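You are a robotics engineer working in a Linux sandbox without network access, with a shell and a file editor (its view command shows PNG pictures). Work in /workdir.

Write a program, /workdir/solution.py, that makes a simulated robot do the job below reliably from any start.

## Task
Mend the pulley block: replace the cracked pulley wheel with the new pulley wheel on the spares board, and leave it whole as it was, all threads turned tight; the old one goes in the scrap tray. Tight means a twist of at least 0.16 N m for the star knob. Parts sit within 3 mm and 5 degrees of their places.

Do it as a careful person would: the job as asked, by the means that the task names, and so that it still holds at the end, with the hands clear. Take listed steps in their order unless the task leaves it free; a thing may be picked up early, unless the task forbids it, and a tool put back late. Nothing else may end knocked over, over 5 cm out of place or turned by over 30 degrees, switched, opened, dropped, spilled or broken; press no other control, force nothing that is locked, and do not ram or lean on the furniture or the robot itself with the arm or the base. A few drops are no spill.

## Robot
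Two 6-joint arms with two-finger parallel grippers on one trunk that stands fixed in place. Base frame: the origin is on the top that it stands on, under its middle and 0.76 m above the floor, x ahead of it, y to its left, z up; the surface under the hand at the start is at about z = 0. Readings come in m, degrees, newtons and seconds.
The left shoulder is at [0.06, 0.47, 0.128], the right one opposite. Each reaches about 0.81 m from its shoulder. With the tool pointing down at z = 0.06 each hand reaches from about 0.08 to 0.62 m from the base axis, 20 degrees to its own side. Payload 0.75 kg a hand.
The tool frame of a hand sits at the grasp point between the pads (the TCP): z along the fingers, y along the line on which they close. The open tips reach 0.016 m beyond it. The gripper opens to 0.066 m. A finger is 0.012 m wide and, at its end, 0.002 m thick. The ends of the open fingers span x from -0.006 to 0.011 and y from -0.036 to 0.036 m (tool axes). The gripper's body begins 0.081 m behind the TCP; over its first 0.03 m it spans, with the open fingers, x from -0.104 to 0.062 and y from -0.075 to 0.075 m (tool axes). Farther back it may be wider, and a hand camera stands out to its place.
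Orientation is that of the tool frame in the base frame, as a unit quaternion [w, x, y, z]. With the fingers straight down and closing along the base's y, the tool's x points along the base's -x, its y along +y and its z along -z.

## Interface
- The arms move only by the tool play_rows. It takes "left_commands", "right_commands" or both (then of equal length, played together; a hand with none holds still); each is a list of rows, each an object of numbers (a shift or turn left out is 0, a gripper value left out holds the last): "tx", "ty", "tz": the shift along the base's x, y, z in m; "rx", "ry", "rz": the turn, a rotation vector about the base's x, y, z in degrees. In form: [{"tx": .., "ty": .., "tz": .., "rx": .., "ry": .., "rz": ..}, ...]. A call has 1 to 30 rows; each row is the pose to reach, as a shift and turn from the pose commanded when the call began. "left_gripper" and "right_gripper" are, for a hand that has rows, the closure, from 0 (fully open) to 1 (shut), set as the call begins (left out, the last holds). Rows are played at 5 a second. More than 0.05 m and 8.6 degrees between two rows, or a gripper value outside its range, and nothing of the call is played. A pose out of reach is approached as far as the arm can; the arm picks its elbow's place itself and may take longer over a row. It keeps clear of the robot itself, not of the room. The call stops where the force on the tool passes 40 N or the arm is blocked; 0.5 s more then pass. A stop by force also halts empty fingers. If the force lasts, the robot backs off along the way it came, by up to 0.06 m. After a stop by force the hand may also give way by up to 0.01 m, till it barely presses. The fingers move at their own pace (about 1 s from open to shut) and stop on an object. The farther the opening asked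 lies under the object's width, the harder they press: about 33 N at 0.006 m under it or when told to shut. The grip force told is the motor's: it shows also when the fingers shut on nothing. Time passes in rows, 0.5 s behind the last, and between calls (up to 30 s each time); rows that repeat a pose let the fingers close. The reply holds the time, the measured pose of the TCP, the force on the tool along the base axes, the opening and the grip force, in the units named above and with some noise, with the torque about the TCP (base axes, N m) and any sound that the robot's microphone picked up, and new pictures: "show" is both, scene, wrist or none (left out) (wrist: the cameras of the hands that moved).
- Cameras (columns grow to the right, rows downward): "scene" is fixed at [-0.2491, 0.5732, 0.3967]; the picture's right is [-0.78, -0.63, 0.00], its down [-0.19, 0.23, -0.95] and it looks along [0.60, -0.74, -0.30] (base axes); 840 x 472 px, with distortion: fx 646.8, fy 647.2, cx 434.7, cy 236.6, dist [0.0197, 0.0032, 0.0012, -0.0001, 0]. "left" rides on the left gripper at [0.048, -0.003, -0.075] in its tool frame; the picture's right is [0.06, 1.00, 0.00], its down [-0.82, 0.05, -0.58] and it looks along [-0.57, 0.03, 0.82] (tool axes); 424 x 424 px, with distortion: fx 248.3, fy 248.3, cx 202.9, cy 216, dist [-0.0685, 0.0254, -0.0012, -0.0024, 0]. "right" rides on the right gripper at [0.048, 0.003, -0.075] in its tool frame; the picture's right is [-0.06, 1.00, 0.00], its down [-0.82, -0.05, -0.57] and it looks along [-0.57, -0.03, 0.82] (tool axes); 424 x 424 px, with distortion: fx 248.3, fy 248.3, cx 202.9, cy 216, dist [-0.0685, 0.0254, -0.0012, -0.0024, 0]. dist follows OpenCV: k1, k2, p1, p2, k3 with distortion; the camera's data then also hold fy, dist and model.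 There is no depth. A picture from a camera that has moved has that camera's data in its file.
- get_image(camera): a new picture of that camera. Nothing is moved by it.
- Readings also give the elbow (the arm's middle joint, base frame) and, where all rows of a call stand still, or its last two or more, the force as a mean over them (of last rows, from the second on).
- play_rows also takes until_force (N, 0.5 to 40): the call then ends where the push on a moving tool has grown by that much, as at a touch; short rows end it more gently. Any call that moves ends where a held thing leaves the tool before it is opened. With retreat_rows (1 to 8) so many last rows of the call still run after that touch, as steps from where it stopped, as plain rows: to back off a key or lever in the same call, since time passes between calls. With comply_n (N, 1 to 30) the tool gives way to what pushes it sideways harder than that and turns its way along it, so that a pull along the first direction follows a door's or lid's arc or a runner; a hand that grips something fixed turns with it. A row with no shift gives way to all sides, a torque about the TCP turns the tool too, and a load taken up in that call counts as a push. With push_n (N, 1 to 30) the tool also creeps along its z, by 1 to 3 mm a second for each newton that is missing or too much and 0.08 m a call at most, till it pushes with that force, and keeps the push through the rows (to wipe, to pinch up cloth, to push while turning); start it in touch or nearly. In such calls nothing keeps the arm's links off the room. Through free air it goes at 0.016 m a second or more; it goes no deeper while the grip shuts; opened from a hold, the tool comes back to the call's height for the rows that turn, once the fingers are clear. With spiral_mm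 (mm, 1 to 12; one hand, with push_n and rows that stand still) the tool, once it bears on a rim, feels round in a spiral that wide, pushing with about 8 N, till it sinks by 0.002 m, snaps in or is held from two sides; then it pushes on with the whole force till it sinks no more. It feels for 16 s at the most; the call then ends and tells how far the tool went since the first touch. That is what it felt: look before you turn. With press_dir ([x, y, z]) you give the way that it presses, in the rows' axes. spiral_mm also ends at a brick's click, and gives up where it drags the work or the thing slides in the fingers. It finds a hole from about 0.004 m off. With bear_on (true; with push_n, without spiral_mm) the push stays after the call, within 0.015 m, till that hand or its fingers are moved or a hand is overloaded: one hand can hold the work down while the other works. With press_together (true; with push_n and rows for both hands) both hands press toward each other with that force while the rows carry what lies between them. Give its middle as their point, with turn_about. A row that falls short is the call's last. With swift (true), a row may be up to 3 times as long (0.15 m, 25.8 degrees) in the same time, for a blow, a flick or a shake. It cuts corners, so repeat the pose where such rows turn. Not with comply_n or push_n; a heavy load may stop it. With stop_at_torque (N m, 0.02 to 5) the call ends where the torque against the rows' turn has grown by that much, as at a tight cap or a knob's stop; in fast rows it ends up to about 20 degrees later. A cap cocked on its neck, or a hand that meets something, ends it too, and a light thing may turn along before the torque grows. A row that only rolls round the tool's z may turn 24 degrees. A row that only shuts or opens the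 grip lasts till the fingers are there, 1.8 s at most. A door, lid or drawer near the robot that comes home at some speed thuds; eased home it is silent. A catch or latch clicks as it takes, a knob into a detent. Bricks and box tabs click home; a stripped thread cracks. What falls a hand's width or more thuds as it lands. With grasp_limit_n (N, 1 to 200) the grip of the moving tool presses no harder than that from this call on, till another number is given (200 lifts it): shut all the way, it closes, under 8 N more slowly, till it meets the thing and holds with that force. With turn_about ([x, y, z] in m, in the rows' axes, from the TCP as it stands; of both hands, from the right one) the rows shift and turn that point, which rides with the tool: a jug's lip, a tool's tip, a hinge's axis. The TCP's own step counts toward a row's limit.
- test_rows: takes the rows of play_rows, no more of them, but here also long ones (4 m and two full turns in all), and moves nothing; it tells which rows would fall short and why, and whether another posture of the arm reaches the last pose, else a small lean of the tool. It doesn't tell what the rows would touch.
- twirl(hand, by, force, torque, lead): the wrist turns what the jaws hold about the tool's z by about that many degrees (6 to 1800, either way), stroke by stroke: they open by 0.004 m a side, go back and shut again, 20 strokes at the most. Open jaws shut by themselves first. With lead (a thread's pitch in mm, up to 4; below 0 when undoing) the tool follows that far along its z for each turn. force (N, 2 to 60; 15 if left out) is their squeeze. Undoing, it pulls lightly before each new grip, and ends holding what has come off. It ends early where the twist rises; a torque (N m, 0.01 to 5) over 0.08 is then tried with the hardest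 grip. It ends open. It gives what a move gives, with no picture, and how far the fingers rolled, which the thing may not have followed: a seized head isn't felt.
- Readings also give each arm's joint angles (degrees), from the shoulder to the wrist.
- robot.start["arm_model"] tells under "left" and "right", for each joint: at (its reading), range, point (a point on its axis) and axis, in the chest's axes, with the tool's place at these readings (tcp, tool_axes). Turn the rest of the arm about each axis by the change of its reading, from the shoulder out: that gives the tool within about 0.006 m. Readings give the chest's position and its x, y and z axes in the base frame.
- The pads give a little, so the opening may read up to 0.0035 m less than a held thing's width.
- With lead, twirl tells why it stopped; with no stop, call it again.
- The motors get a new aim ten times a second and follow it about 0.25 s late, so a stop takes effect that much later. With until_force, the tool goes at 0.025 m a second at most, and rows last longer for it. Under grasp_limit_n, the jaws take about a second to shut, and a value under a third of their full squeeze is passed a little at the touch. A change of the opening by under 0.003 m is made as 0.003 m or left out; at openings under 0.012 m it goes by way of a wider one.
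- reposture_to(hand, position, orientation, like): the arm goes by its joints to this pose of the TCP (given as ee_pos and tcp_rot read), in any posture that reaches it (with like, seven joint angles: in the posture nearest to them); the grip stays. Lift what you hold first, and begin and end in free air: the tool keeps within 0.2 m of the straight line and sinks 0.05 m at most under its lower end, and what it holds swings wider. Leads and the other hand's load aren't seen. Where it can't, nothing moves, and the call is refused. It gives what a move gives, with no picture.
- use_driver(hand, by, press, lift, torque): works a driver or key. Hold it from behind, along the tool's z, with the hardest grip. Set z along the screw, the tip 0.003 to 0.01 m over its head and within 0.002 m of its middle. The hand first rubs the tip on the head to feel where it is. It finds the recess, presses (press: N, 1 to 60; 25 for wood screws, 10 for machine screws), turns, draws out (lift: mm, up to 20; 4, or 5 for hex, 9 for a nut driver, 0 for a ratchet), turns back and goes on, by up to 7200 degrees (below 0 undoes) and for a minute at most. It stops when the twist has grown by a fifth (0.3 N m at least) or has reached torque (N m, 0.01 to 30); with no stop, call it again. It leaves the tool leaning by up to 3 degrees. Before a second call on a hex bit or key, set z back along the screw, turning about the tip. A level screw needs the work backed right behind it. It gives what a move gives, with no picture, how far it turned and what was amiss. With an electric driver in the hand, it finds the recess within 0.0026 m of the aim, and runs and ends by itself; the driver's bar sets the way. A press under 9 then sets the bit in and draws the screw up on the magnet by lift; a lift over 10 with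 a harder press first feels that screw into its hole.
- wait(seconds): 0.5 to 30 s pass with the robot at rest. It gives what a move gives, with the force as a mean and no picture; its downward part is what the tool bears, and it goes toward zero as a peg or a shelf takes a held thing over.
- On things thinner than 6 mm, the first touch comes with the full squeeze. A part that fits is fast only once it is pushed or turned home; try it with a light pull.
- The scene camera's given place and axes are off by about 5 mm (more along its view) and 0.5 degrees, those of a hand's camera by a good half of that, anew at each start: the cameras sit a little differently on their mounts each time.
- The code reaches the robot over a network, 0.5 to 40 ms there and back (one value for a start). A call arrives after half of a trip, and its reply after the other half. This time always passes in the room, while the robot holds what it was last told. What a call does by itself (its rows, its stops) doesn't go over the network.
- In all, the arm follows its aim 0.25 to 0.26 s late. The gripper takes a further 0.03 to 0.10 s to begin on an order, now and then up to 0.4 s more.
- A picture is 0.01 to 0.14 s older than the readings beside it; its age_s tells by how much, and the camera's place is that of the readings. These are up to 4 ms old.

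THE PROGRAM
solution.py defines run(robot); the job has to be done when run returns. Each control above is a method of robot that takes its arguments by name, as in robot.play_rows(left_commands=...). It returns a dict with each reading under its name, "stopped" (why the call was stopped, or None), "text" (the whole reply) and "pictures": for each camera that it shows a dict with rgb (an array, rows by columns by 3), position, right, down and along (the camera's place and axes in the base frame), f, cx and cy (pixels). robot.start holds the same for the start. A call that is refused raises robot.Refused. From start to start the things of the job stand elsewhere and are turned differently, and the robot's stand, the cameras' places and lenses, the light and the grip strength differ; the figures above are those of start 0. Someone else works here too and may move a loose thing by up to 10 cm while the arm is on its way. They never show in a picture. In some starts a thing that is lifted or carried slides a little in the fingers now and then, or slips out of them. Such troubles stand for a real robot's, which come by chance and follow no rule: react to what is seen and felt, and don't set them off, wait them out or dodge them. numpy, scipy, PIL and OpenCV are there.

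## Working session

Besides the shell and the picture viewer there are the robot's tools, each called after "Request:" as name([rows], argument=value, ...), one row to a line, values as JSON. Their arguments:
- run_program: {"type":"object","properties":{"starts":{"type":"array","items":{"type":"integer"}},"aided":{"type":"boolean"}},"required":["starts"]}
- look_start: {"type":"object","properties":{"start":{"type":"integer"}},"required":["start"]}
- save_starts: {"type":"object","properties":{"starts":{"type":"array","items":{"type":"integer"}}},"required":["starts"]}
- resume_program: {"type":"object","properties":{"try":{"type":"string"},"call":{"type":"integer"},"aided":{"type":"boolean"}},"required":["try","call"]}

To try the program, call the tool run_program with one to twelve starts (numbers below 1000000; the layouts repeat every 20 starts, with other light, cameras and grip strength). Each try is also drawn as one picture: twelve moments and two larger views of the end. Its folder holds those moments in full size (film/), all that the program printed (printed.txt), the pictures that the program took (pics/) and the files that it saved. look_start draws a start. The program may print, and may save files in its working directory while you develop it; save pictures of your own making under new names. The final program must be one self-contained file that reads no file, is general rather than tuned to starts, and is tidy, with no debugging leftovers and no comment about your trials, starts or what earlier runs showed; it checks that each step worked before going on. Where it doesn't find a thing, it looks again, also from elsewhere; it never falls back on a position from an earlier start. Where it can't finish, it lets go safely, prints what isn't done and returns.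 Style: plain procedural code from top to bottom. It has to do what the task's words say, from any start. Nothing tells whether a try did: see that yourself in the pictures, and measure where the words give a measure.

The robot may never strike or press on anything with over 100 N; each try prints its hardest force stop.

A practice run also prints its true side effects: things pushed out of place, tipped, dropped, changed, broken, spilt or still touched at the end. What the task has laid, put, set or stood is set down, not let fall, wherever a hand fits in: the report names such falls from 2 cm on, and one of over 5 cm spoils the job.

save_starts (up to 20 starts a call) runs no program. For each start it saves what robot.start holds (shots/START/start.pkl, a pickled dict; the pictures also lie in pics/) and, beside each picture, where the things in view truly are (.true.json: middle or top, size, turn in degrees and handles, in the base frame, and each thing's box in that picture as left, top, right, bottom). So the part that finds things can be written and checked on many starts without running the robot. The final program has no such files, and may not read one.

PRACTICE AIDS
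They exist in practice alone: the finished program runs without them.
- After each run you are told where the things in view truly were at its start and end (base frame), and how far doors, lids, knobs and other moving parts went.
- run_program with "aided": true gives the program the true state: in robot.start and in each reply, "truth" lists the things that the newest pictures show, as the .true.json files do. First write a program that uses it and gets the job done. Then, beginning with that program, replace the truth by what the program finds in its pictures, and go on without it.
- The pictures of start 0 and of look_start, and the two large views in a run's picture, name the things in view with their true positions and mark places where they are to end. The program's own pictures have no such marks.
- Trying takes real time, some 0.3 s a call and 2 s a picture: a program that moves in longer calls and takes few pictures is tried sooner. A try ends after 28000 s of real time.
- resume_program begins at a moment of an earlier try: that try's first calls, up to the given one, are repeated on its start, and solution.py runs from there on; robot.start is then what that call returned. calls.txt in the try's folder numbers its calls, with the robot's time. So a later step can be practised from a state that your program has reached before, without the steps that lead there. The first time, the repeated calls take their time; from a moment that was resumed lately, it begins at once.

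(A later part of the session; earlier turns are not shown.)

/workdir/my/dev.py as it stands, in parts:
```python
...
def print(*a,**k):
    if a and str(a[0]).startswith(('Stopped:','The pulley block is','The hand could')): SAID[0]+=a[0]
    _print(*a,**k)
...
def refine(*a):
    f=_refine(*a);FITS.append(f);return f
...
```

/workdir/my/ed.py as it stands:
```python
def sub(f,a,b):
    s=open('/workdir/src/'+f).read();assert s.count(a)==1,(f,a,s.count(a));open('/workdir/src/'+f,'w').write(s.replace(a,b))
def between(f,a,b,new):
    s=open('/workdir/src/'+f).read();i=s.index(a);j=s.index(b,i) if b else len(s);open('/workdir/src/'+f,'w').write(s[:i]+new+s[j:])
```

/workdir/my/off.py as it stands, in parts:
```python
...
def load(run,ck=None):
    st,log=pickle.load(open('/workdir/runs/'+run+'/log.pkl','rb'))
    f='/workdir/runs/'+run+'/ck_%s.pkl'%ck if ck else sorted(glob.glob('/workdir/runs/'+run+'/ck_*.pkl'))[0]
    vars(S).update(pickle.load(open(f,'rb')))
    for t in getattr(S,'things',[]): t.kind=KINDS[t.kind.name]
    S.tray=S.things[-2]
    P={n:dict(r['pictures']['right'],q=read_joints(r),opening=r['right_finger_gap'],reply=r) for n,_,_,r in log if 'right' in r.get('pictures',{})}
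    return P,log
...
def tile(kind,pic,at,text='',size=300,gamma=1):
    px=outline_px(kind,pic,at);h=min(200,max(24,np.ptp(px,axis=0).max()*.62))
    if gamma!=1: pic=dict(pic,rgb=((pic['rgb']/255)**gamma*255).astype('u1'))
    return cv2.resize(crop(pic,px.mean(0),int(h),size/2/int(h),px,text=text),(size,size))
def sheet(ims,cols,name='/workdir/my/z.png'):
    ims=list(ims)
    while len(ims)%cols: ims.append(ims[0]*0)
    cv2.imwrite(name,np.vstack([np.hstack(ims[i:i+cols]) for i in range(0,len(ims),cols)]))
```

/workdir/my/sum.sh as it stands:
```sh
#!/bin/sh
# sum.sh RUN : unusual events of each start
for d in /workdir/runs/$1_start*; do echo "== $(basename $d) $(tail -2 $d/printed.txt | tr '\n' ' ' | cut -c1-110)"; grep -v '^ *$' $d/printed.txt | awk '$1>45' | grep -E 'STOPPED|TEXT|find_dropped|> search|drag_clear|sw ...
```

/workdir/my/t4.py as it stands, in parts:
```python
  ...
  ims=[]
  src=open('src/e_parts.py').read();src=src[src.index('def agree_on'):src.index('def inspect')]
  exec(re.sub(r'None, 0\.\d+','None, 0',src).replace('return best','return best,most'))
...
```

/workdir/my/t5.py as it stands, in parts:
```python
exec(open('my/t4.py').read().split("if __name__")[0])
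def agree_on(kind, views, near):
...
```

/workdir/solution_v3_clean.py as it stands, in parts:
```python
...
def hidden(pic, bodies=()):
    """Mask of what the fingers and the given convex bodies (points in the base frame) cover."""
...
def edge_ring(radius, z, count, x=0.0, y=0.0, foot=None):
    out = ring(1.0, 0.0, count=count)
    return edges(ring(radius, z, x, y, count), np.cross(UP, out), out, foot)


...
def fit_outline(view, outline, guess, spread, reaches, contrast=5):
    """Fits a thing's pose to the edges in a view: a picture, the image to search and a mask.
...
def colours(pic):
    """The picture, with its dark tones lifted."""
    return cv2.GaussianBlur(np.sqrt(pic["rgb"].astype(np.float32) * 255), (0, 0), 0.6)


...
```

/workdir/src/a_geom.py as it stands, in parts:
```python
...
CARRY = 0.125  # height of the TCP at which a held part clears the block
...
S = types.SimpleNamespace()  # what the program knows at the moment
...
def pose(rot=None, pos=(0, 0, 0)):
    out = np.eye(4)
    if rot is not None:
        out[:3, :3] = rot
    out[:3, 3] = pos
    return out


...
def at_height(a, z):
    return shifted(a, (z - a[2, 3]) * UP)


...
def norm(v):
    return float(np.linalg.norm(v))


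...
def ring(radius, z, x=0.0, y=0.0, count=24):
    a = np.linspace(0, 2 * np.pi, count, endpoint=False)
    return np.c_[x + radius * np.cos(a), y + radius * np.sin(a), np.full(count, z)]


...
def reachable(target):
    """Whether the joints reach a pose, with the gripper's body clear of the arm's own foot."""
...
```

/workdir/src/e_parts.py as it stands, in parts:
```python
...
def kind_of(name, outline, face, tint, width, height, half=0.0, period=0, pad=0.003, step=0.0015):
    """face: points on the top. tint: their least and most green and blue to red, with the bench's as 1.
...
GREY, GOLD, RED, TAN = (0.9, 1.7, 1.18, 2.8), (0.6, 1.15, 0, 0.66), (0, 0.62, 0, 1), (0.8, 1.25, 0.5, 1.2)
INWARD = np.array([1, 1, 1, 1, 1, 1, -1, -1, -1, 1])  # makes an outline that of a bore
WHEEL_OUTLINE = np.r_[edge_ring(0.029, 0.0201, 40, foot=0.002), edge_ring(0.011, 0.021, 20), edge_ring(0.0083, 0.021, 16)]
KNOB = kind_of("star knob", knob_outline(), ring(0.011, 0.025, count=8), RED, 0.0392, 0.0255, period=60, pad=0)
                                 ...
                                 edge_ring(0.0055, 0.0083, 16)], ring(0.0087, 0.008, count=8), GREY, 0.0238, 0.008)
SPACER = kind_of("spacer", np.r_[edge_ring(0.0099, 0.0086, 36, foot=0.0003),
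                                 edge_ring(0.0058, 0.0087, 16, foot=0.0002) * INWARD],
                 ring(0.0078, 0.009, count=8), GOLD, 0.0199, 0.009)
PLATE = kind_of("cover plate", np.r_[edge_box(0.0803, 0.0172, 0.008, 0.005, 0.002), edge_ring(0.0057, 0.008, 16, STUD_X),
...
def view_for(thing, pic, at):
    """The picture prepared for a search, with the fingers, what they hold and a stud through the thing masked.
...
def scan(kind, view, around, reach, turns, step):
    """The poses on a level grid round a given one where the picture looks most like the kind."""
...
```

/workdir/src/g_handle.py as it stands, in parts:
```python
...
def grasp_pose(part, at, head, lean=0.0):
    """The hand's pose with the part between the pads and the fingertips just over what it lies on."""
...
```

```bash
cd /workdir; cp -r src src_v4; my/sum.sh 026 120 6 | cut -c1-130; grep -v '^ *$' runs/026_start107/printed.txt | sed 's/^ *//' | awk '/> put_on\(new wheel/{p=1} p{print; if(++n>34) exit}' | cut -c1-175
```

```text
== 026_start103 done The pulley block is mended, and the cracked wheel lies in the scrap tray. calls 706 real 1059 sim 1540.9 
328 > search(new wheel, [ 0.23 -0.42  0.  ])
383 find(spacer, pic, <[ 197.4 -129.9   40.4] y123 t0.2>, 0.008, 6) -> None 18 0.58
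586 release() -> None 74.7 67.0
699 release() -> None 66.5 67.0
705 release() -> None 66.5 67.0
== 026_start104 done The pulley block is mended, and the cracked wheel lies in the scrap tray. calls 677 real 1046 sim 1459.3 
258 STOPPED stopped in row 13 (right hand): the held thing left the tool; the commanded pose is now the measured one
258 TEXT heard: thud
258 > find_dropped(cover plate)
261 release() -> None 74.7 75.1
261 > search(cover plate, [ 0.27 -0.21  0.11], [0.   0.01 0.02 0.04 0.05 0.06 0.07])
384 find(spacer, pic, <[ 364.  -226.    40.8] y79 t0.2>, 0.008, 6) -> None 18 0.60
== 026_start105 done The pulley block is mended, and the cracked wheel lies in the scrap tray. calls 692 real 1013 sim 1448.3 
370 find(spacer, pic, <[ 300.6 -228.    40.8] y76 t0.2>, 0.008, 6) -> None 19 0.61
420 find(washer, pic, <[ 326.4 -131.5   57.8] y76 t0.1>, 0.008, 6) -> None 17 0.41
444 find(washer, pic, <[ 300.6 -228.2   57.8] y76 t0.1>, 0.008, 6) -> None 16 0.37
558 release() -> None 75.0 66.8
685 release() -> None 66.8 66.8
691 release() -> None 66.8 66.8
== 026_start106 done The pulley block is mended, and the cracked wheel lies in the scrap tray. calls 655 real 991 sim 1381.5 
321 > park(new wheel)
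378 find(spacer, pic, <[ 264.9 -160.8   40.4] y86 t0.2>, 0.008, 6) -> None 20 0.54
457 find(washer, pic, <[ 264.8 -161.4   57.5] y87 t0.0>, 0.008, 6) -> None 13 0.38
554 release() -> None 75.1 66.7
648 release() -> None 66.9 66.7
654 release() -> None 66.9 66.7
== 026_start107 done The pulley block is mended, and the cracked wheel lies in the scrap tray. calls 734 real 1123 sim 1641.7 
329 > search(new wheel, [ 0.29 -0.5   0.01])
331 find(new wheel, pic, <[ 291.4 -504.6    0. ] y0 t0.0>, 0.2, 180, 0.0024, 0.4, [..], [..]) -> None 26 0.35
335 find(new wheel, pic, <[ 368.1 -564.7    0. ] y0 t0.0>, 0.02, 12) -> None 27 0.25
339 find(new wheel, pic, <[ 368.2 -564.7    0. ] y0 t0.0>, 0.02, 12) -> None 26 0.24
341 find(new wheel, pic, <[ 300. -450.    0.] y0 t0.0>, 0.2, 180, 0.0024, 0.4, [..], [..]) -> None 37 0.34
347 STOPPED stopped in row 3 (right hand): the force on the tool passed its limit at 40 N (the readings are from after t
== 026_start108 done The pulley block is mended, and the cracked wheel lies in the scrap tray. calls 723 real 1085 sim 1567.4 
364 find(spacer, pic, <[ 166.9 -118.5   42.1] y46 t0.1>, 0.008, 6) -> None 24 0.75
381 STOPPED stopped in row 11 (right hand): the held thing left the tool; the commanded pose is now the measured one
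381 > find_dropped(cover plate)
384 release() -> None 75.1 75.1
384 > search(cover plate, [ 0.26 -0.16  0.01], [0.   0.01 0.02 0.04 0.05 0.06 0.07])
408 > take_anew(cover plate)
== 026_start109 done The pulley block is mended, and the cracked wheel lies in the scrap tray. calls 686 real 1023 sim 1475.4 
359 find(spacer, pic, <[ 294.4 -102.1   40.9] y145 t0.2>, 0.008, 6) -> None 22 0.67
434 > take_anew(washer)
470 find(washer, pic, <[ 294.6 -102.4   57.9] y145 t0.1>, 0.008, 6) -> None 17 0.45
578 release() -> None 74.7 66.5
679 release() -> None 66.6 66.5
685 release() -> None 66.6 66.5
== 026_start110 done The pulley block is mended, and the cracked wheel lies in the scrap tray. calls 674 real 1011 sim 1411.9 
286 > search(spacer, [ 0.16 -0.08  0.  ])
290 find(spacer, pic, <[ 339.9 -116.2    0. ] y-0 t0.0>, 0.02, 12) -> None 28 0.54
351 > search(spacer, [ 0.16 -0.08 -0.  ])
382 find(spacer, pic, <[ 322.6 -214.9   40.1] y92 t0.3>, 0.008, 6) -> None 17 0.63
563 release() -> None 74.7 66.9
667 release() -> None 66.3 66.9
== 026_start111 done The pulley block is mended, and the cracked wheel lies in the scrap tray. calls 664 real 1048 sim 1402.7 
343 find(spacer, pic, <[120.5 -99.   -1.1] y50 t13.8>, 0.01) -> None 39 0.75
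349 find(spacer, pic, <[120.5 -99.3  -0.9] y50 t13.8>, 0.01) -> None 39 0.75
453 find(washer, pic, <[ 239.6 -191.3   57.5] y50 t0.2>, 0.008, 6) -> None 18 0.45
571 release() -> None 74.9 66.8
657 release() -> None 66.8 66.8
663 release() -> None 66.8 66.8
== 026_start112 done The pulley block is mended, and the cracked wheel lies in the scrap tray. calls 664 real 1001 sim 1412.6 
350 find(spacer, pic, <[  98.2 -173.1   -1. ] y119 t12.9>, 0.02, 12) -> None 49 0.94
350 > search(spacer, [ 0.1  -0.17 -0.  ])
360 > search(spacer, [ 0.1  -0.17  0.  ])
364 find(spacer, pic, <[  31.6 -210.2   10. ] y0 t0.0>, 0.02, 12) -> None 40 0.77
389 find(spacer, pic, <[ 233.5 -208.9   41.9] y121 t0.2>, 0.008, 6) -> None 21 0.68
441 find(washer, pic, <[ 182.1 -123.1   58.1] y121 t0.1>, 0.008, 6) -> None 20 0.54
== 026_start113 done The pulley block is mended, and the cracked wheel lies in the scrap tray. calls 648 real 1007 sim 1370.6 
360 find(spacer, pic, <[ 198.  -140.1   41.4] y40 t0.2>, 0.008, 6) -> None 20 0.67
548 release() -> None 75.2 67.0
641 release() -> None 67.3 67.0
647 release() -> None 67.3 67.0
== 026_start114 done The pulley block is mended, and the cracked wheel lies in the scrap tray. calls 673 real 1049 sim 1467.9 
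325 > park(new wheel)
381 find(spacer, pic, <[ 294.9 -222.8   41. ] y67 t0.1>, 0.008, 6) -> None 15 0.58
466 find(washer, pic, <[ 295.2 -223.    57.5] y66 t0.1>, 0.008, 6) -> None 15 0.38
570 release() -> None 75.1 66.6
666 release() -> None 66.7 66.6
672 release() -> None 66.7 66.6
319 > put_on(new wheel)
319 > sight_block()
321 track_block(pic, 8) -> True <[ 246.4 -242.1    0. ] y71 t0.0> true ([0.244, -0.242, 0.038], -109.0, 0)
321 > take(new wheel, 99.77, -10)
321 > locate(new wheel)
323 find(new wheel, pic, <[ 291.7 -504.6    5.7] y-0 t13.5>, 0.02, 12) -> <[ 291.4 -504.6    5.8] y-0 t13.5> 107 0.99 true-est [-2.3 -0.   1.5] yaw 156.0 tilt 14
323 choose_grasp(new wheel, 99.77, -10) -> [..] 100 -10
323 > try_to_take(new wheel, 99.77, -10)
324 grip(0.0722) -> None hand [-233.7 -127.9  150.6] h-0 z[-0.1  0.1] q7 -80 gap 64.0 F[2.8, 0.0, 1.9] M[0.04, 0.18, -0.01]
326 creep(0.06415, 0.002) -> 0.0004059 hand [-230.2 -127.4   63.7] h28 z[-8.4 -4.9] q7 -92 gap 64.0 F[0.5, -0.2, -8.0] M[0.0, -0.36, 0.08]
327 find(new wheel, pic, <[ 291.4 -504.6    5.8] y-0 t13.5>, 0.01) -> None 
327 > locate(new wheel)
329 find(new wheel, pic, <[ 291.4 -504.6    5.8] y-0 t13.5>, 0.02, 12) -> None 
329 > search(new wheel, [ 0.29 -0.5   0.01])
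331 find(new wheel, pic, <[ 291.4 -504.6    0. ] y0 t0.0>, 0.2, 180, 0.0024, 0.4, [..], [..]) -> None 26 0.35
333 find(new wheel, pic, <[ 291.4 -504.6    0. ] y0 t0.0>, 0.2, 180, 0.0024, 0.4, [..], [..]) -> <[ 368.1 -564.7    0. ] y0 t0.0> 62 0.57 true-est [-2.1  0.7 -0. ] yaw 160.0 t
335 find(new wheel, pic, <[ 368.1 -564.7    0. ] y0 t0.0>, 0.02, 12) -> None 27 0.25
337 find(new wheel, pic, <[ 291.4 -504.6    0. ] y0 t0.0>, 0.2, 180, 0.0024, 0.4, [..], [..]) -> <[ 368.2 -564.7    0. ] y0 t0.0> 60 0.92 true-est [-2.2  0.7 -0. ] yaw 160.0 t
339 find(new wheel, pic, <[ 368.2 -564.7    0. ] y0 t0.0>, 0.02, 12) -> None 26 0.24
341 find(new wheel, pic, <[ 300. -450.    0.] y0 t0.0>, 0.2, 180, 0.0024, 0.4, [..], [..]) -> None 37 0.34
343 find(new wheel, pic, <[ 300. -600.    0.] y0 t0.0>, 0.2, 180, 0.0024, 0.4, [..], [..]) -> <[ 369.  -564.3    0. ] y-0 t0.0> 72 0.67 true-est [-3.   0.3 -0. ] yaw 160.0 til
345 find(new wheel, pic, <[ 369.  -564.3    0. ] y-0 t0.0>, 0.02, 12) -> <[ 368.2 -564.9   -0.1] y-0 t0.0> 86 0.80 true-est [-2.2  1.   0.1] yaw 160.0 tilt 0
345 choose_grasp(new wheel, 99.77, -10) -> [..] 100 -10
345 > try_to_take(new wheel, 99.77, -10)
346 grip(0.0722) -> None hand [-258.5 -223.3  168.5] h1 z[ 0.8 -3.6] q7 -89 gap 63.6 F[-4.3, 5.8, 30.5] M[-0.42, -0.4, 0.16]
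347 STOPPED stopped in row 3 (right hand): the force on the tool passed its limit at 40 N (the readings are from after the stop); the commanded pose is now the measured one
349 creep(0.05838, 0.002) -> -0.001963 hand [-262.8 -219.9   60.3] h29 z[-8.8 -4.9] q7 -104 gap 64.0 F[-1.3, 0.3, -6.8] M[-0.06, -0.3, 0.07]
350 find(new wheel, pic, <[ 368.2 -564.9   -0.1] y-0 t0.0>, 0.01) -> <[ 368.5 -565.2    0.2] y-0 t0.0> 82 0.76 true-est [-2.5  1.3 -0.2] yaw 160.0 tilt 0
356 settle(<[ 367.7 -560.6   42.6] y-80 t170.0>) -> None hand [-262.2 -218.6   42.4] h29 z[-8.8 -4.8] q7 -103 gap 64.0 F[1.2, 0.0, 4.7] M[0.04, 0.26, -0.07]
357 creep(0.01957, 0.002) -> 0.01045 hand [-260.5 -222.8   30. ] h28 z[-8.7 -6.7] q7 -101 gap 64.2 F[-2.2, 4.3, 23.9] M[-1.08, 0.03, -0.28]
358 creep(0.04238, 0.004) -> -0.0008385 hand [-262.  -219.8   43.2] h29 z[-9.  -4.6] q7 -103 gap 64.0 F[-1.0, -1.4, -8.2] M[-0.11, -0.32, 0.07]
358 > locate(new wheel)
360 find(new wheel, pic, <[ 368.5 -565.2    0.2] y-0 t0.0>, 0.02, 12) -> <[ 370.  -565.3    0.2] y-0 t0.0> 79 0.73 true-est [-2.   1.3 -0.2] yaw 160.0 tilt 0
360 choose_grasp(new wheel, 134.8, -10) -> [..] 135 -10
360 > try_to_take(new wheel, 134.8, -10)
```

```bash
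cd /workdir && python3 - <<'E'
import pickle,cv2,numpy as np
st,log=pickle.load(open('runs/026_start107/log.pkl','rb'))
P={n:r['pictures']['right']['rgb'] for n,_,_,r in log if 'right' in r.get('pictures',{})}
ims=[]
for n in (323,331,337,339,345,350):
    im=P[n][...,::-1].copy();cv2.putText(im,'%d'%n,(4,16),0,.5,(0,255,255),1);ims.append(im)
cv2.imwrite('my/z.png',np.vstack([np.hstack(ims[i:i+3]) for i in (0,3)]))
last=None
for n,_,_,r in log:
    t=r.get('truth',[]);t=t['things'] if isinstance(t,dict) else t
    for x in t:
        if 'latch' in x['name'] or 'storage' in x['name']:
            k=(x['name'],str(x.get('centre')))
            if k!=globals().get('L'+x['name'][:3]): print(n,{a:b for a,b in x.items() if a in('name','centre','size','yaw')});globals()['L'+x['name'][:3]]=k
E
grep -v '^ *$' runs/026_start112/printed.txt | sed 's/^ *//' | grep -E 'spacer' | cut -c1-165 | sed -n '4,22p'
```

```text
1 {'name': 'table box left latch', 'centre': [0.337, -0.577, 0.119]}
37 {'name': 'storage box', 'centre': [0.34, -0.75, 0.08], 'size': [0.326, 0.202, 0.16], 'yaw': -89.0}
334 {'name': 'table box left latch', 'centre': [0.34, -0.581, 0.119]}
334 {'name': 'storage box', 'centre': [0.341, -0.754, 0.08], 'size': [0.326, 0.202, 0.16], 'yaw': -90.0}
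335 {'name': 'table box left latch', 'centre': [0.341, -0.581, 0.119]}
335 {'name': 'storage box', 'centre': [0.341, -0.755, 0.08], 'size': [0.326, 0.202, 0.16], 'yaw': -90.0}
344 {'name': 'table box left latch', 'centre': [0.366, -0.567, 0.111]}
344 {'name': 'storage box', 'centre': [0.351, -0.744, 0.102], 'size': [0.326, 0.202, 0.16], 'yaw': -95.0}
345 {'name': 'table box left latch', 'centre': [0.366, -0.566, 0.111]}
345 {'name': 'storage box', 'centre': [0.351, -0.743, 0.102], 'size': [0.326, 0.202, 0.16], 'yaw': -95.0}
346 {'name': 'table box left latch', 'centre': [0.366, -0.566, 0.11]}
346 {'name': 'storage box', 'centre': [0.351, -0.743, 0.104], 'size': [0.326, 0.202, 0.16], 'yaw': -95.0}
347 {'name': 'table box left latch', 'centre': [0.358, -0.614, 0.118]}
347 {'name': 'storage box', 'centre': [0.357, -0.789, 0.084], 'size': [0.326, 0.202, 0.16], 'yaw': -90.0}
348 {'name': 'table box left latch', 'centre': [0.354, -0.61, 0.119]}
348 {'name': 'storage box', 'centre': [0.365, -0.782, 0.08], 'size': [0.326, 0.202, 0.16], 'yaw': -87.0}
357 {'name': 'table box left latch', 'centre': [0.355, -0.601, 0.116]}
357 {'name': 'storage box', 'centre': [0.365, -0.776, 0.09], 'size': [0.326, 0.202, 0.16], 'yaw': -87.0}
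358 {'name': 'table box left latch', 'centre': [0.355, -0.604, 0.119]}
358 {'name': 'storage box', 'centre': [0.366, -0.776, 0.08], 'size': [0.326, 0.202, 0.16], 'yaw': -86.0}
362 {'name': 'table box left latch', 'centre': [0.363, -0.632, 0.119]}
362 {'name': 'storage box', 'centre': [0.371, -0.805, 0.08], 'size': [0.326, 0.202, 0.16], 'yaw': -87.0}
268 > try_to_take(spacer, 120.6, 0)
279 > park(spacer)
279 free_spot(spacer) -> <[ 100. -175.    0.] y121 t0.0> 
281 find(spacer, pic, <[  99.3 -175.4   42.9] y120 t0.2>, 0.008, 6) -> <[  99.2 -175.2   42.9] y120 t0.2> 39 0.93 true-est [-0.3 -6.8  0.6] yaw -61.0 tilt 0
281 check_hold(spacer) -> pic <[ 2.9 -0.1 18. ] y180 t179.7>
281 > lower(spacer, <[  98.5 -172.5   18. ] y-59 t179.7>, 0)
285 > locate(spacer)
287 find(spacer, pic, <[  99.3 -174.7    0. ] y121 t0.0>, 0.02, 12) -> <[  98.2 -173.1   -1. ] y119 t12.9> 47 0.90 true-est [ 0.4 -7.9  1.6] yaw -61.0 tilt 0
346 > put_on(spacer)
348 > take(spacer, None, 0)
348 > locate(spacer)
350 find(spacer, pic, <[  98.2 -173.1   -1. ] y119 t12.9>, 0.02, 12) -> None 49 0.94
350 > search(spacer, [ 0.1  -0.17 -0.  ])
352 find(spacer, pic, <[  98.2 -173.1    0. ] y0 t0.0>, 0.2, 180, 0.0024, 0.4, [..], [..]) -> <[  98.6 -172.9    0.9] y-0 t14.8> 51 0.98 true-est [ 0.6 -8.  -0.2] ya
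354 find(spacer, pic, <[  98.6 -172.9    0.9] y-0 t14.8>, 0.02, 12) -> <[  98.3 -173.2    0.2] y-0 t14.8> 35 0.67 true-est [ 0.9 -7.7  0.5] yaw -61.0 tilt 0
354 choose_grasp(spacer, 120.6, 0) -> [..] 121 0
354 > try_to_take(spacer, 120.6, 0)
358 find(spacer, pic, <[  98.3 -173.2    0.2] y-0 t14.8>, 0.01) -> None 
358 > locate(spacer)
```

View /workdir/my/z.png

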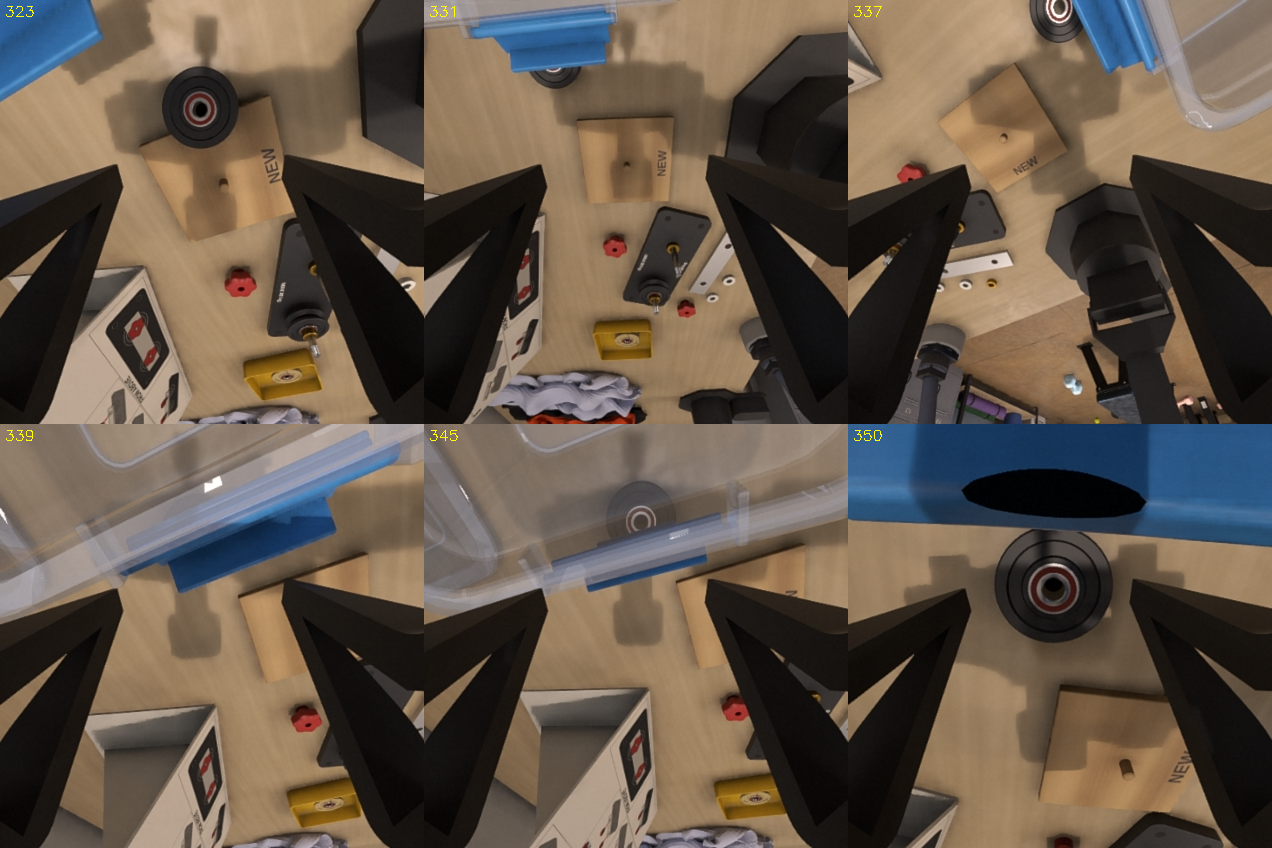

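```bash
cd /workdir
grep -v '^ *$' runs/026_start111/printed.txt | sed 's/^ *//' | grep -E 'find\(spacer' | cut -c1-175 | head -8; python3 - <<'E'
exec(open('my/off.py').read())
ims=[]
for run,ck,ns in (('026_start112',None,(287,350,354)),('026_start111',None,(343,349))):
    cks=sorted(int(f.split('_')[-1][:-4]) for f in glob.glob('runs/%s/ck_*.pkl'%run))
    for n in ns:
        P,log=load(run,max(c for c in cks if c<n));S.held=None;part=S.things[5];pic=P[n]
        c=np.array([0.0985,-0.173,0]) if '112' in run else np.array([0.1205,-0.099,0])
        view=view_for(part,pic,pose())
        fits=[refine(SPACER,view,at,0.5,0.3,(4,3,2,2)) for at in scan(SPACER,view,pose(None,c),0.01,[np.eye(3)],0.0015)]
        b=max(fits,key=lambda f:f.good);print(run,n,b.good,b.share,b.at[:3,3]*1000)
        ims.append(tile(SPACER,pic,b.at,'%d'%n,240))
sheet(ims,5)
for y in (-0.47,-0.52,-0.57):
    print(y,[''.join('#' if reachable(g) and reachable(at_height(g,CARRY)) else '.' for g in [grasp_pose(S.things[-1],pose(None,[x,y,0]),h,-32) for h in (70,90,110)]) for x in np.arange(0.2,0.46,0.03)])
E
```

```text
274 find(spacer, pic, <[120.7 -98.7  42.2] y50 t0.4>, 0.008, 6) -> <[121.1 -98.3  42.2] y50 t0.4> 35 0.85 true-est [ 8.9 -1.7  1.3] yaw -130.0 tilt 0
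280 find(spacer, pic, <[119.4 -99.4  -0. ] y50 t0.0>, 0.02, 12) -> <[120.8 -99.1  -0.9] y50 t13.8> 44 0.85 true-est [ 7.9 -2.1  1.6] yaw -130.0 tilt 0
339 find(spacer, pic, <[120.8 -99.1  -0.9] y50 t13.8>, 0.02, 12) -> <[120.5 -99.   -1.1] y50 t13.8> 42 0.81 true-est [ 8.2 -2.2  1.7] yaw -130.0 tilt 0
343 find(spacer, pic, <[120.5 -99.   -1.1] y50 t13.8>, 0.01) -> None 39 0.75
345 find(spacer, pic, <[120.5 -99.   -1.1] y50 t13.8>, 0.02, 12) -> <[120.5 -99.3  -0.9] y50 t13.8> 37 0.71 true-est [ 8.2 -1.9  1.6] yaw -130.0 tilt 0
349 find(spacer, pic, <[120.5 -99.3  -0.9] y50 t13.8>, 0.01) -> None 39 0.75
351 find(spacer, pic, <[120.5 -99.3  -0.9] y50 t13.8>, 0.02, 12) -> <[120.7 -99.3  -1. ] y50 t13.8> 40 0.77 true-est [ 8.  -1.9  1.6] yaw -130.0 tilt 0
355 find(spacer, pic, <[120.7 -99.3  -1. ] y50 t13.8>, 0.01) -> <[119.6 -99.8  -1.8] y49 t2.0> 47 0.90 true-est [ 8.5 -2.   2.3] yaw -130.0 tilt 0
026_start112 287 28 0.5384615384615384 [  98.05 -173.21   -0.01]
026_start112 350 37 0.7115384615384616 [  98.99 -175.09   -0.1 ]
026_start112 354 29 0.5576923076923077 [  97.92 -173.28   -0.02]
026_start111 343 34 0.6538461538461539 [ 118.93 -100.8    -0.27]
026_start111 349 37 0.7115384615384616 [ 118.87 -100.37   -0.3 ]
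-0.47 ['...', '##.', '###', '###', '###', '###', '###', '###', '###']
-0.52 ['...', '#..', '###', '###', '###', '###', '###', '###', '###']
-0.57 ['...', '###', '###', '###', '###', '###', '###', '###', '###']
```

View /workdir/my/z.png

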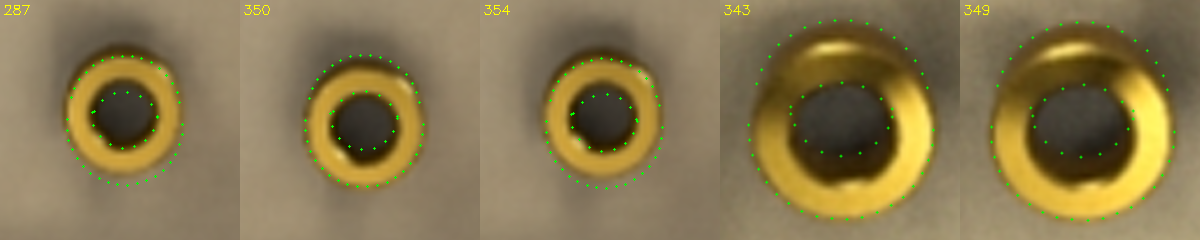

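```bash
cd /workdir && cat > my/t6.py <<'E'
exec(open('my/off.py').read())
import re
def gather(name,pattern):
    out=[]
    for d in sorted(glob.glob(pattern)):
        run=d.split('/')[-1]
        if not glob.glob(d+'/ck_*.pkl'): continue
        P,log=load(run)
        for m in re.finditer(r'(\d+) find\(%s, pic, <\[(.*?)\] y(\S+) t(\S+)>, (0.02|0.01|0.008)[,)].*?-> (None|<\[(.*?)\])'%name,open(d+'/printed.txt').read()):
            n=int(m.group(1));c=np.array([float(x) for x in (m.group(7) or m.group(2)).split()])/1000
            if n not in P or (m.group(7) is None and m.group(5)!='0.008' and float(m.group(4))<3): continue
            if m.group(5)!='0.008':
                if abs(c[2])>0.004: continue
                c[2]=0
            elif 0.03<c[2]<0.062 and m.group(7) is None: continue
            pic={k:v for k,v in P[n].items() if k!='reply'}
            out.append((run,n,m.group(5),pic,c,S.cal.copy(),S.nominal_mount.copy(),(S.axes,S.points,S.at,S.tool)))
    return out
def setup(c):
    S.cal,S.nominal_mount=c[5],c[6];S.axes,S.points,S.at,S.tool=c[7];S.held=None
if __name__=='__main__':
    C=gather('spacer','runs/01[78]_*')+gather('spacer','runs/026_*');pickle.dump(C,open('my/spacers.pkl','wb'));print(len(C))
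E
python3 my/t6.py; cat > my/t7.py <<'E'
exec(open('my/t6.py').read().split("if __name__")[0])
C=pickle.load(open('my/spacers.pkl','rb'))
V={'now':SPACER.outline,
 'top':np.r_[edge_ring(0.0099,0.0086,36,foot=0.0003),edge_ring(0.0058,0.0087,16)],
 'top2':np.r_[edge_ring(0.0099,0.0086,36,foot=0.002),edge_ring(0.0058,0.0087,16)],
 'alltop':np.r_[edge_ring(0.0099,0.0086,36),edge_ring(0.0058,0.0087,16)],
 'foot2':np.r_[edge_ring(0.0099,0.0086,36,foot=0.002),edge_ring(0.0058,0.0087,16,foot=0.002)*INWARD],
}
R={}
for c in C:
    setup(c);pic=c[3];view=(pic,colours(pic),hidden(pic))
    for k,o in V.items():
        fits=[fit_outline(view,o,pose(None,c[4]+d),[3,3,.5,.3,.3,.01],(4,3,2,2)) for d in list(ring(0.0012,0,count=4))+[np.zeros(3)]]
        b=max(fits,key=lambda f:f.good);R.setdefault((c[2],k),[]).append((b.share,norm((b.at[:3,3]-c[4])[:2])*1000))
for k in sorted(R):
    a=np.array(R[k]);print(k,len(a),'share pct',np.percentile(a[:,0],[0,5,25,50,75]),'move',np.percentile(a[:,1],[50,90,100]))
E
python3 my/t7.py
```

```text
184
('0.008', 'alltop') 87 share pct [0.47 0.56 0.62 0.67 0.7 ] move [0.18 0.6  2.1 ]
('0.008', 'foot2') 87 share pct [0.48 0.54 0.63 0.68 0.78] move [0.53 0.67 0.82]
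('0.008', 'now') 87 share pct [0.47 0.73 0.83 0.9  0.93] move [0.1  0.2  0.39]
('0.008', 'top') 87 share pct [0.51 0.67 0.78 0.88 0.93] move [0.1  0.22 0.5 ]
('0.008', 'top2') 87 share pct [0.46 0.54 0.66 0.75 0.84] move [0.41 0.6  0.83]
('0.01', 'alltop') 35 share pct [0.06 0.54 0.71 0.77 0.81] move [0.42 2.21 2.6 ]
('0.01', 'foot2') 35 share pct [0.06 0.55 0.71 0.77 0.81] move [0.54 2.48 2.89]
('0.01', 'now') 35 share pct [0.06 0.71 0.81 0.87 0.9 ] move [0.37 2.38 2.98]
('0.01', 'top') 35 share pct [0.06 0.71 0.81 0.87 0.89] move [0.37 2.39 3.03]
('0.01', 'top2') 35 share pct [0.06 0.61 0.8  0.83 0.88] move [0.63 2.52 2.85]
('0.02', 'alltop') 62 share pct [0.12 0.75 0.85 0.89 0.94] move [1.9  2.23 3.68]
('0.02', 'foot2') 62 share pct [0.12 0.5  0.56 0.66 0.78] move [0.61 1.66 3.31]
('0.02', 'now') 62 share pct [0.12 0.48 0.54 0.63 0.77] move [0.35 1.81 3.39]
('0.02', 'top') 62 share pct [0.12 0.67 0.73 0.81 0.88] move [1.93 2.4  3.68]
('0.02', 'top2') 62 share pct [0.12 0.65 0.71 0.79 0.88] move [1.92 2.36 3.68]
```

```bash
cd /workdir && cat > my/t7.py <<'E'
exec(open('my/t6.py').read().split("if __name__")[0])
C=pickle.load(open('my/spacers.pkl','rb'))
V={'now':SPACER.outline,
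 'a':np.r_[edge_ring(0.0099,0.0086,24,foot=0.0003),edge_ring(0.0099,0.0086,12),edge_ring(0.0058,0.0087,16)],
 'b':np.r_[edge_ring(0.0099,0.0086,20,foot=0.0003),edge_ring(0.0099,0.0086,16),edge_ring(0.0058,0.0087,20)],
 'top':np.r_[edge_ring(0.0099,0.0086,32,foot=0.0003),edge_ring(0.0058,0.0087,20)],
}
R={};POS={}
for c in C:
    setup(c);pic=c[3];view=(pic,colours(pic),hidden(pic))
    S.bench=np.median(pic['rgb'][40:170,100:320].reshape(-1,3),0) if c[2]!='0.008' else None
    for k,o in V.items():
        fits=[fit_outline(view,o,pose(None,c[4]+d),[3,3,.5,.3,.3,.01],(4,3,2,2)) for d in list(ring(0.002,0,count=6))+[np.zeros(3)]]
        b=max(fits,key=lambda f:f.good);R.setdefault((c[2],k),[]).append(b.share);POS[c[0],c[1],k]=b.at[:3,3]
for k in sorted(R):
    e=[norm((POS[a[0],a[1],k[1]]-POS[b[0],b[1],k[1]])[:2])*1000 for a,b in zip(C,C[1:]) if a[2]==k[0]=='0.02' and b[2]=='0.01' and a[0]==b[0]]
    d=[norm((POS[a[0],a[1],k[1]]-POS[a[0],a[1],'now'])[:2])*1000 for a in C if a[2]==k[0]]
    print(k,len(R[k]),'share pct',np.percentile(R[k],[2,5,25,50,75]),'vs close',np.percentile(e or [0],[50,90]),'vs now',np.percentile(d,[50,90,100]))
E
python3 my/t7.py
```

```text
('0.008', 'a') 87 share pct [0.56 0.66 0.74 0.82 0.86] vs close [0. 0.] vs now [0.07 0.24 2.09]
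('0.008', 'b') 87 share pct [0.58 0.63 0.7  0.79 0.84] vs close [0. 0.] vs now [0.08 0.24 2.99]
('0.008', 'now') 87 share pct [0.66 0.74 0.84 0.9  0.95] vs close [0. 0.] vs now [0. 0. 0.]
('0.008', 'top') 87 share pct [0.58 0.69 0.78 0.88 0.92] vs close [0. 0.] vs now [0.06 0.19 2.24]
('0.01', 'a') 35 share pct [0.5  0.71 0.76 0.81 0.85] vs close [0. 0.] vs now [0.07 0.21 1.05]
('0.01', 'b') 35 share pct [0.47 0.67 0.77 0.8  0.84] vs close [0. 0.] vs now [0.11 0.24 0.8 ]
('0.01', 'now') 35 share pct [0.46 0.69 0.81 0.87 0.9 ] vs close [0. 0.] vs now [0. 0. 0.]
('0.01', 'top') 35 share pct [0.56 0.79 0.81 0.87 0.89] vs close [0. 0.] vs now [0.07 0.14 0.58]
('0.02', 'a') 62 share pct [0.71 0.71 0.77 0.83 0.88] vs close [0.37 0.87] vs now [0.25 2.22 8.19]
('0.02', 'b') 62 share pct [0.71 0.75 0.8  0.86 0.89] vs close [0.39 0.97] vs now [0.25 2.18 8.16]
('0.02', 'now') 62 share pct [0.48 0.52 0.56 0.63 0.76] vs close [0.99 2.15] vs now [0. 0. 0.]
('0.02', 'top') 62 share pct [0.67 0.71 0.75 0.85 0.88] vs close [0.34 0.81] vs now [0.27 2.21 8.08]
```

```bash
cd /workdir && python3 - <<'E'
s=open('my/t7.py').read()
a=s.index(" 'a':");b=s.index(" 'top':")
s=s[:a]+" 'mix':np.r_[edge_ring(0.0099,0.0086,32,foot=0.0003),edge_ring(0.0058,0.0087,16),edge_ring(0.0058,0.0087,8,foot=0.0002)*INWARD],\n"+s[b:]
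s+='''
for a in C:
    if a[2]=='0.008' and norm((POS[a[0],a[1],'top']-POS[a[0],a[1],'now'])[:2])>0.0004: print(a[0],a[1],a[4]*1000,[np.round((POS[a[0],a[1],k]-a[4])*1000,1) for k in V])
'''
open('my/t7.py','w').write(s)
E
python3 my/t7.py
```

```text
('0.008', 'mix') 87 share pct [0.62 0.7  0.8  0.87 0.91] vs close [0. 0.] vs now [0.05 0.16 2.01]
('0.008', 'now') 87 share pct [0.66 0.74 0.84 0.9  0.95] vs close [0. 0.] vs now [0. 0. 0.]
('0.008', 'top') 87 share pct [0.58 0.69 0.78 0.88 0.92] vs close [0. 0.] vs now [0.06 0.19 2.24]
('0.01', 'mix') 35 share pct [0.54 0.76 0.8  0.84 0.88] vs close [0. 0.] vs now [0.06 0.13 0.29]
('0.01', 'now') 35 share pct [0.46 0.69 0.81 0.87 0.9 ] vs close [0. 0.] vs now [0. 0. 0.]
('0.01', 'top') 35 share pct [0.56 0.79 0.81 0.87 0.89] vs close [0. 0.] vs now [0.07 0.14 0.58]
('0.02', 'mix') 62 share pct [0.65 0.66 0.71 0.79 0.84] vs close [0.34 0.77] vs now [0.27 2.25 8.09]
('0.02', 'now') 62 share pct [0.48 0.52 0.56 0.63 0.76] vs close [0.99 2.15] vs now [0. 0. 0.]
('0.02', 'top') 62 share pct [0.67 0.71 0.75 0.85 0.88] vs close [0.34 0.81] vs now [0.27 2.21 8.08]
018_start33 395 [ 192.6 -142.3   41.4] [array([-0. ,  0.5, -0.1]), array([-0. , -0.1, -0. ]), array([-0.9, -0.2, -0. ])]
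026_start111 376 [ 236.7 -192.2   40.6] [array([1.8, 1.2, 0.1]), array([ 0.1,  0.2, -0. ]), array([ 0.3, -0.4, -0.1])]
```

```bash
cd /workdir && python3 - <<'E'
exec(open('my/ed.py').read())
sub('e_parts.py','''SPACER = kind_of("spacer", np.r_[edge_ring(0.0099, 0.0086, 36, foot=0.0003),
                                 edge_ring(0.0058, 0.0087, 16, foot=0.0002) * INWARD],
''','''SPACER = kind_of("spacer", np.r_[edge_ring(0.0099, 0.0086, 32, foot=0.0003), edge_ring(0.0058, 0.0087, 20)],
''')
sub('e_parts.py','''INWARD = np.array([1, 1, 1, 1, 1, 1, -1, -1, -1, 1])  # makes an outline that of a bore
''','')
import re,glob,numpy as np
R={}
for f in glob.glob('runs/01[78]_*/printed.txt')+glob.glob('runs/026_*/printed.txt'):
    for m in re.finditer(r'find\(([a-z ]+), pic, <\[(.*?)\] y\S+ t\S+>, ([\d.]+)[,)].*?-> (None|<\[.*?\] y\S+ t(\S+)>) ?(\d+)? ?([\d.]+)?',open(f).read()):
        z=float(m.group(2).split()[2]);key=(m.group(1),m.group(3)+(' seat' if m.group(3)=='0.008' and 19<z<60 and m.group(4)=='None' and 0 else ''))
        R.setdefault(key,[]).append((m.group(4)!='None',float(m.group(7) or 0),float(m.group(5) or 0)))
for k in sorted(R):
    a=np.array(R[k]);ok=a[a[:,0]>0]
    if k[1]!='0.2': print(k,len(a),'miss',len(a)-len(ok),'share',np.percentile(ok[:,1],[0,5,25,50]).round(2),'tilted',int((ok[:,2]>4).sum()))
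E
```

```text
('cover plate', '0.008') 116 miss 0 share [0.66 0.74 0.81 0.86] tilted 0
('cover plate', '0.01') 35 miss 2 share [0.81 0.84 0.88 0.89] tilted 1
('cover plate', '0.02') 79 miss 4 share [0.69 0.76 1.   1.  ] tilted 8
('cracked wheel', '0.008') 27 miss 0 share [0.78 0.79 0.86 0.89] tilted 0
('cracked wheel', '0.01') 1 miss 0 share [0.95 0.95 0.95 0.95] tilted 0
('cracked wheel', '0.02') 57 miss 0 share [0.69 0.8  0.88 0.91] tilted 1
('new wheel', '0.008') 98 miss 0 share [0.64 0.66 0.7  0.73] tilted 6
('new wheel', '0.01') 40 miss 2 share [0.74 0.75 0.76 0.8 ] tilted 6
('new wheel', '0.02') 83 miss 5 share [0.73 0.87 0.94 0.97] tilted 17
('scrap tray', '0.02') 139 miss 0 share [0.7  0.73 0.87 0.95] tilted 0
('spacer', '0.008') 112 miss 25 share [0.62 0.73 0.81 0.88] tilted 1
('spacer', '0.01') 40 miss 9 share [0.69 0.72 0.85 0.88] tilted 5
('spacer', '0.02') 86 miss 16 share [0.67 0.73 0.81 0.9 ] tilted 52
('star knob', '0.007') 824 miss 0 share [0.72 0.82 0.87 0.91] tilted 0
('star knob', '0.008') 175 miss 2 share [0.79 0.83 0.87 0.91] tilted 0
('star knob', '0.01') 62 miss 1 share [0.74 0.78 0.86 0.88] tilted 0
('star knob', '0.02') 147 miss 15 share [0.83 0.88 0.92 0.95] tilted 0
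('washer', '0.008') 226 miss 27 share [0.61 0.64 0.7  0.76] tilted 6
('washer', '0.01') 61 miss 2 share [0.78 0.82 0.87 0.88] tilted 1
('washer', '0.02') 138 miss 11 share [0.75 0.82 0.85 0.87] tilted 3
```

```bash
cd /workdir && cat > my/moves.py <<'E'
import re,glob,sys,numpy as np
for f in sorted(sum([glob.glob('runs/%s_*/printed.txt'%r) for r in sys.argv[1:]],[])):
    L=[l.strip() for l in open(f) if l.strip()];out=[]
    for i,l in enumerate(L):
        m=re.match(r'(\d+) > search\(([a-z ]+), \[(.*?)\]',l)
        if m and int(m.group(1))>60:
            p=np.array([float(x) for x in m.group(3).split()])[:2]*1000
            for k in L[i+1:i+40]:
                g=re.match(r'(\d+) find\(.*, 0.02, \d+\) -> <\[(.*?)\]',k)
                if g: q=np.array([float(x) for x in g.group(2).split()])[:2];out.append('%s@%s %.0fmm %dcalls%s'%(m.group(2).split()[-1],m.group(1),np.linalg.norm(p-q),int(g.group(1))-int(m.group(1)),' DROP' if '0.05 0.06' in l else ''));break
    if out: print(f.split('/')[1][:3],f.split('/')[1][9:],'; '.join(out))
E
python3 my/moves.py 017 018 026
```

```text
017 16 wheel@316 225mm 10calls DROP
017 18 washer@403 66mm 4calls
017 19 knob@469 96mm 4calls
017 8 plate@250 6mm 4calls DROP
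018 20 washer@511 41mm 4calls DROP
018 24 knob@116 7mm 4calls DROP; wheel@337 8mm 4calls DROP; wheel@365 71mm 4calls; wheel@386 37mm 4calls DROP
018 26 knob@119 10mm 4calls DROP; washer@264 50mm 4calls DROP; spacer@352 1mm 4calls; washer@511 46mm 4calls DROP; washer@564 3mm 4calls DROP; knob@615 17mm 4calls DROP
018 27 plate@254 30mm 4calls DROP; plate@267 36mm 4calls; plate@278 36mm 4calls; plate@295 35mm 4calls; plate@306 39mm 4calls
018 29 knob@114 109mm 4calls DROP; knob@234 6mm 4calls DROP; washer@282 7mm 4calls DROP; spacer@367 43mm 4calls DROP; washer@554 3mm 4calls DROP; knob@608 32mm 4calls DROP
018 33 wheel@326 42mm 4calls DROP
018 38 plate@367 5mm 4calls DROP
026 103 wheel@328 65mm 4calls
026 104 plate@261 9mm 4calls DROP
026 107 wheel@329 102mm 16calls
026 108 plate@384 7mm 4calls DROP
026 110 spacer@286 6mm 8calls; spacer@351 5mm 8calls
026 112 spacer@350 4mm 4calls; spacer@360 80mm 8calls
```

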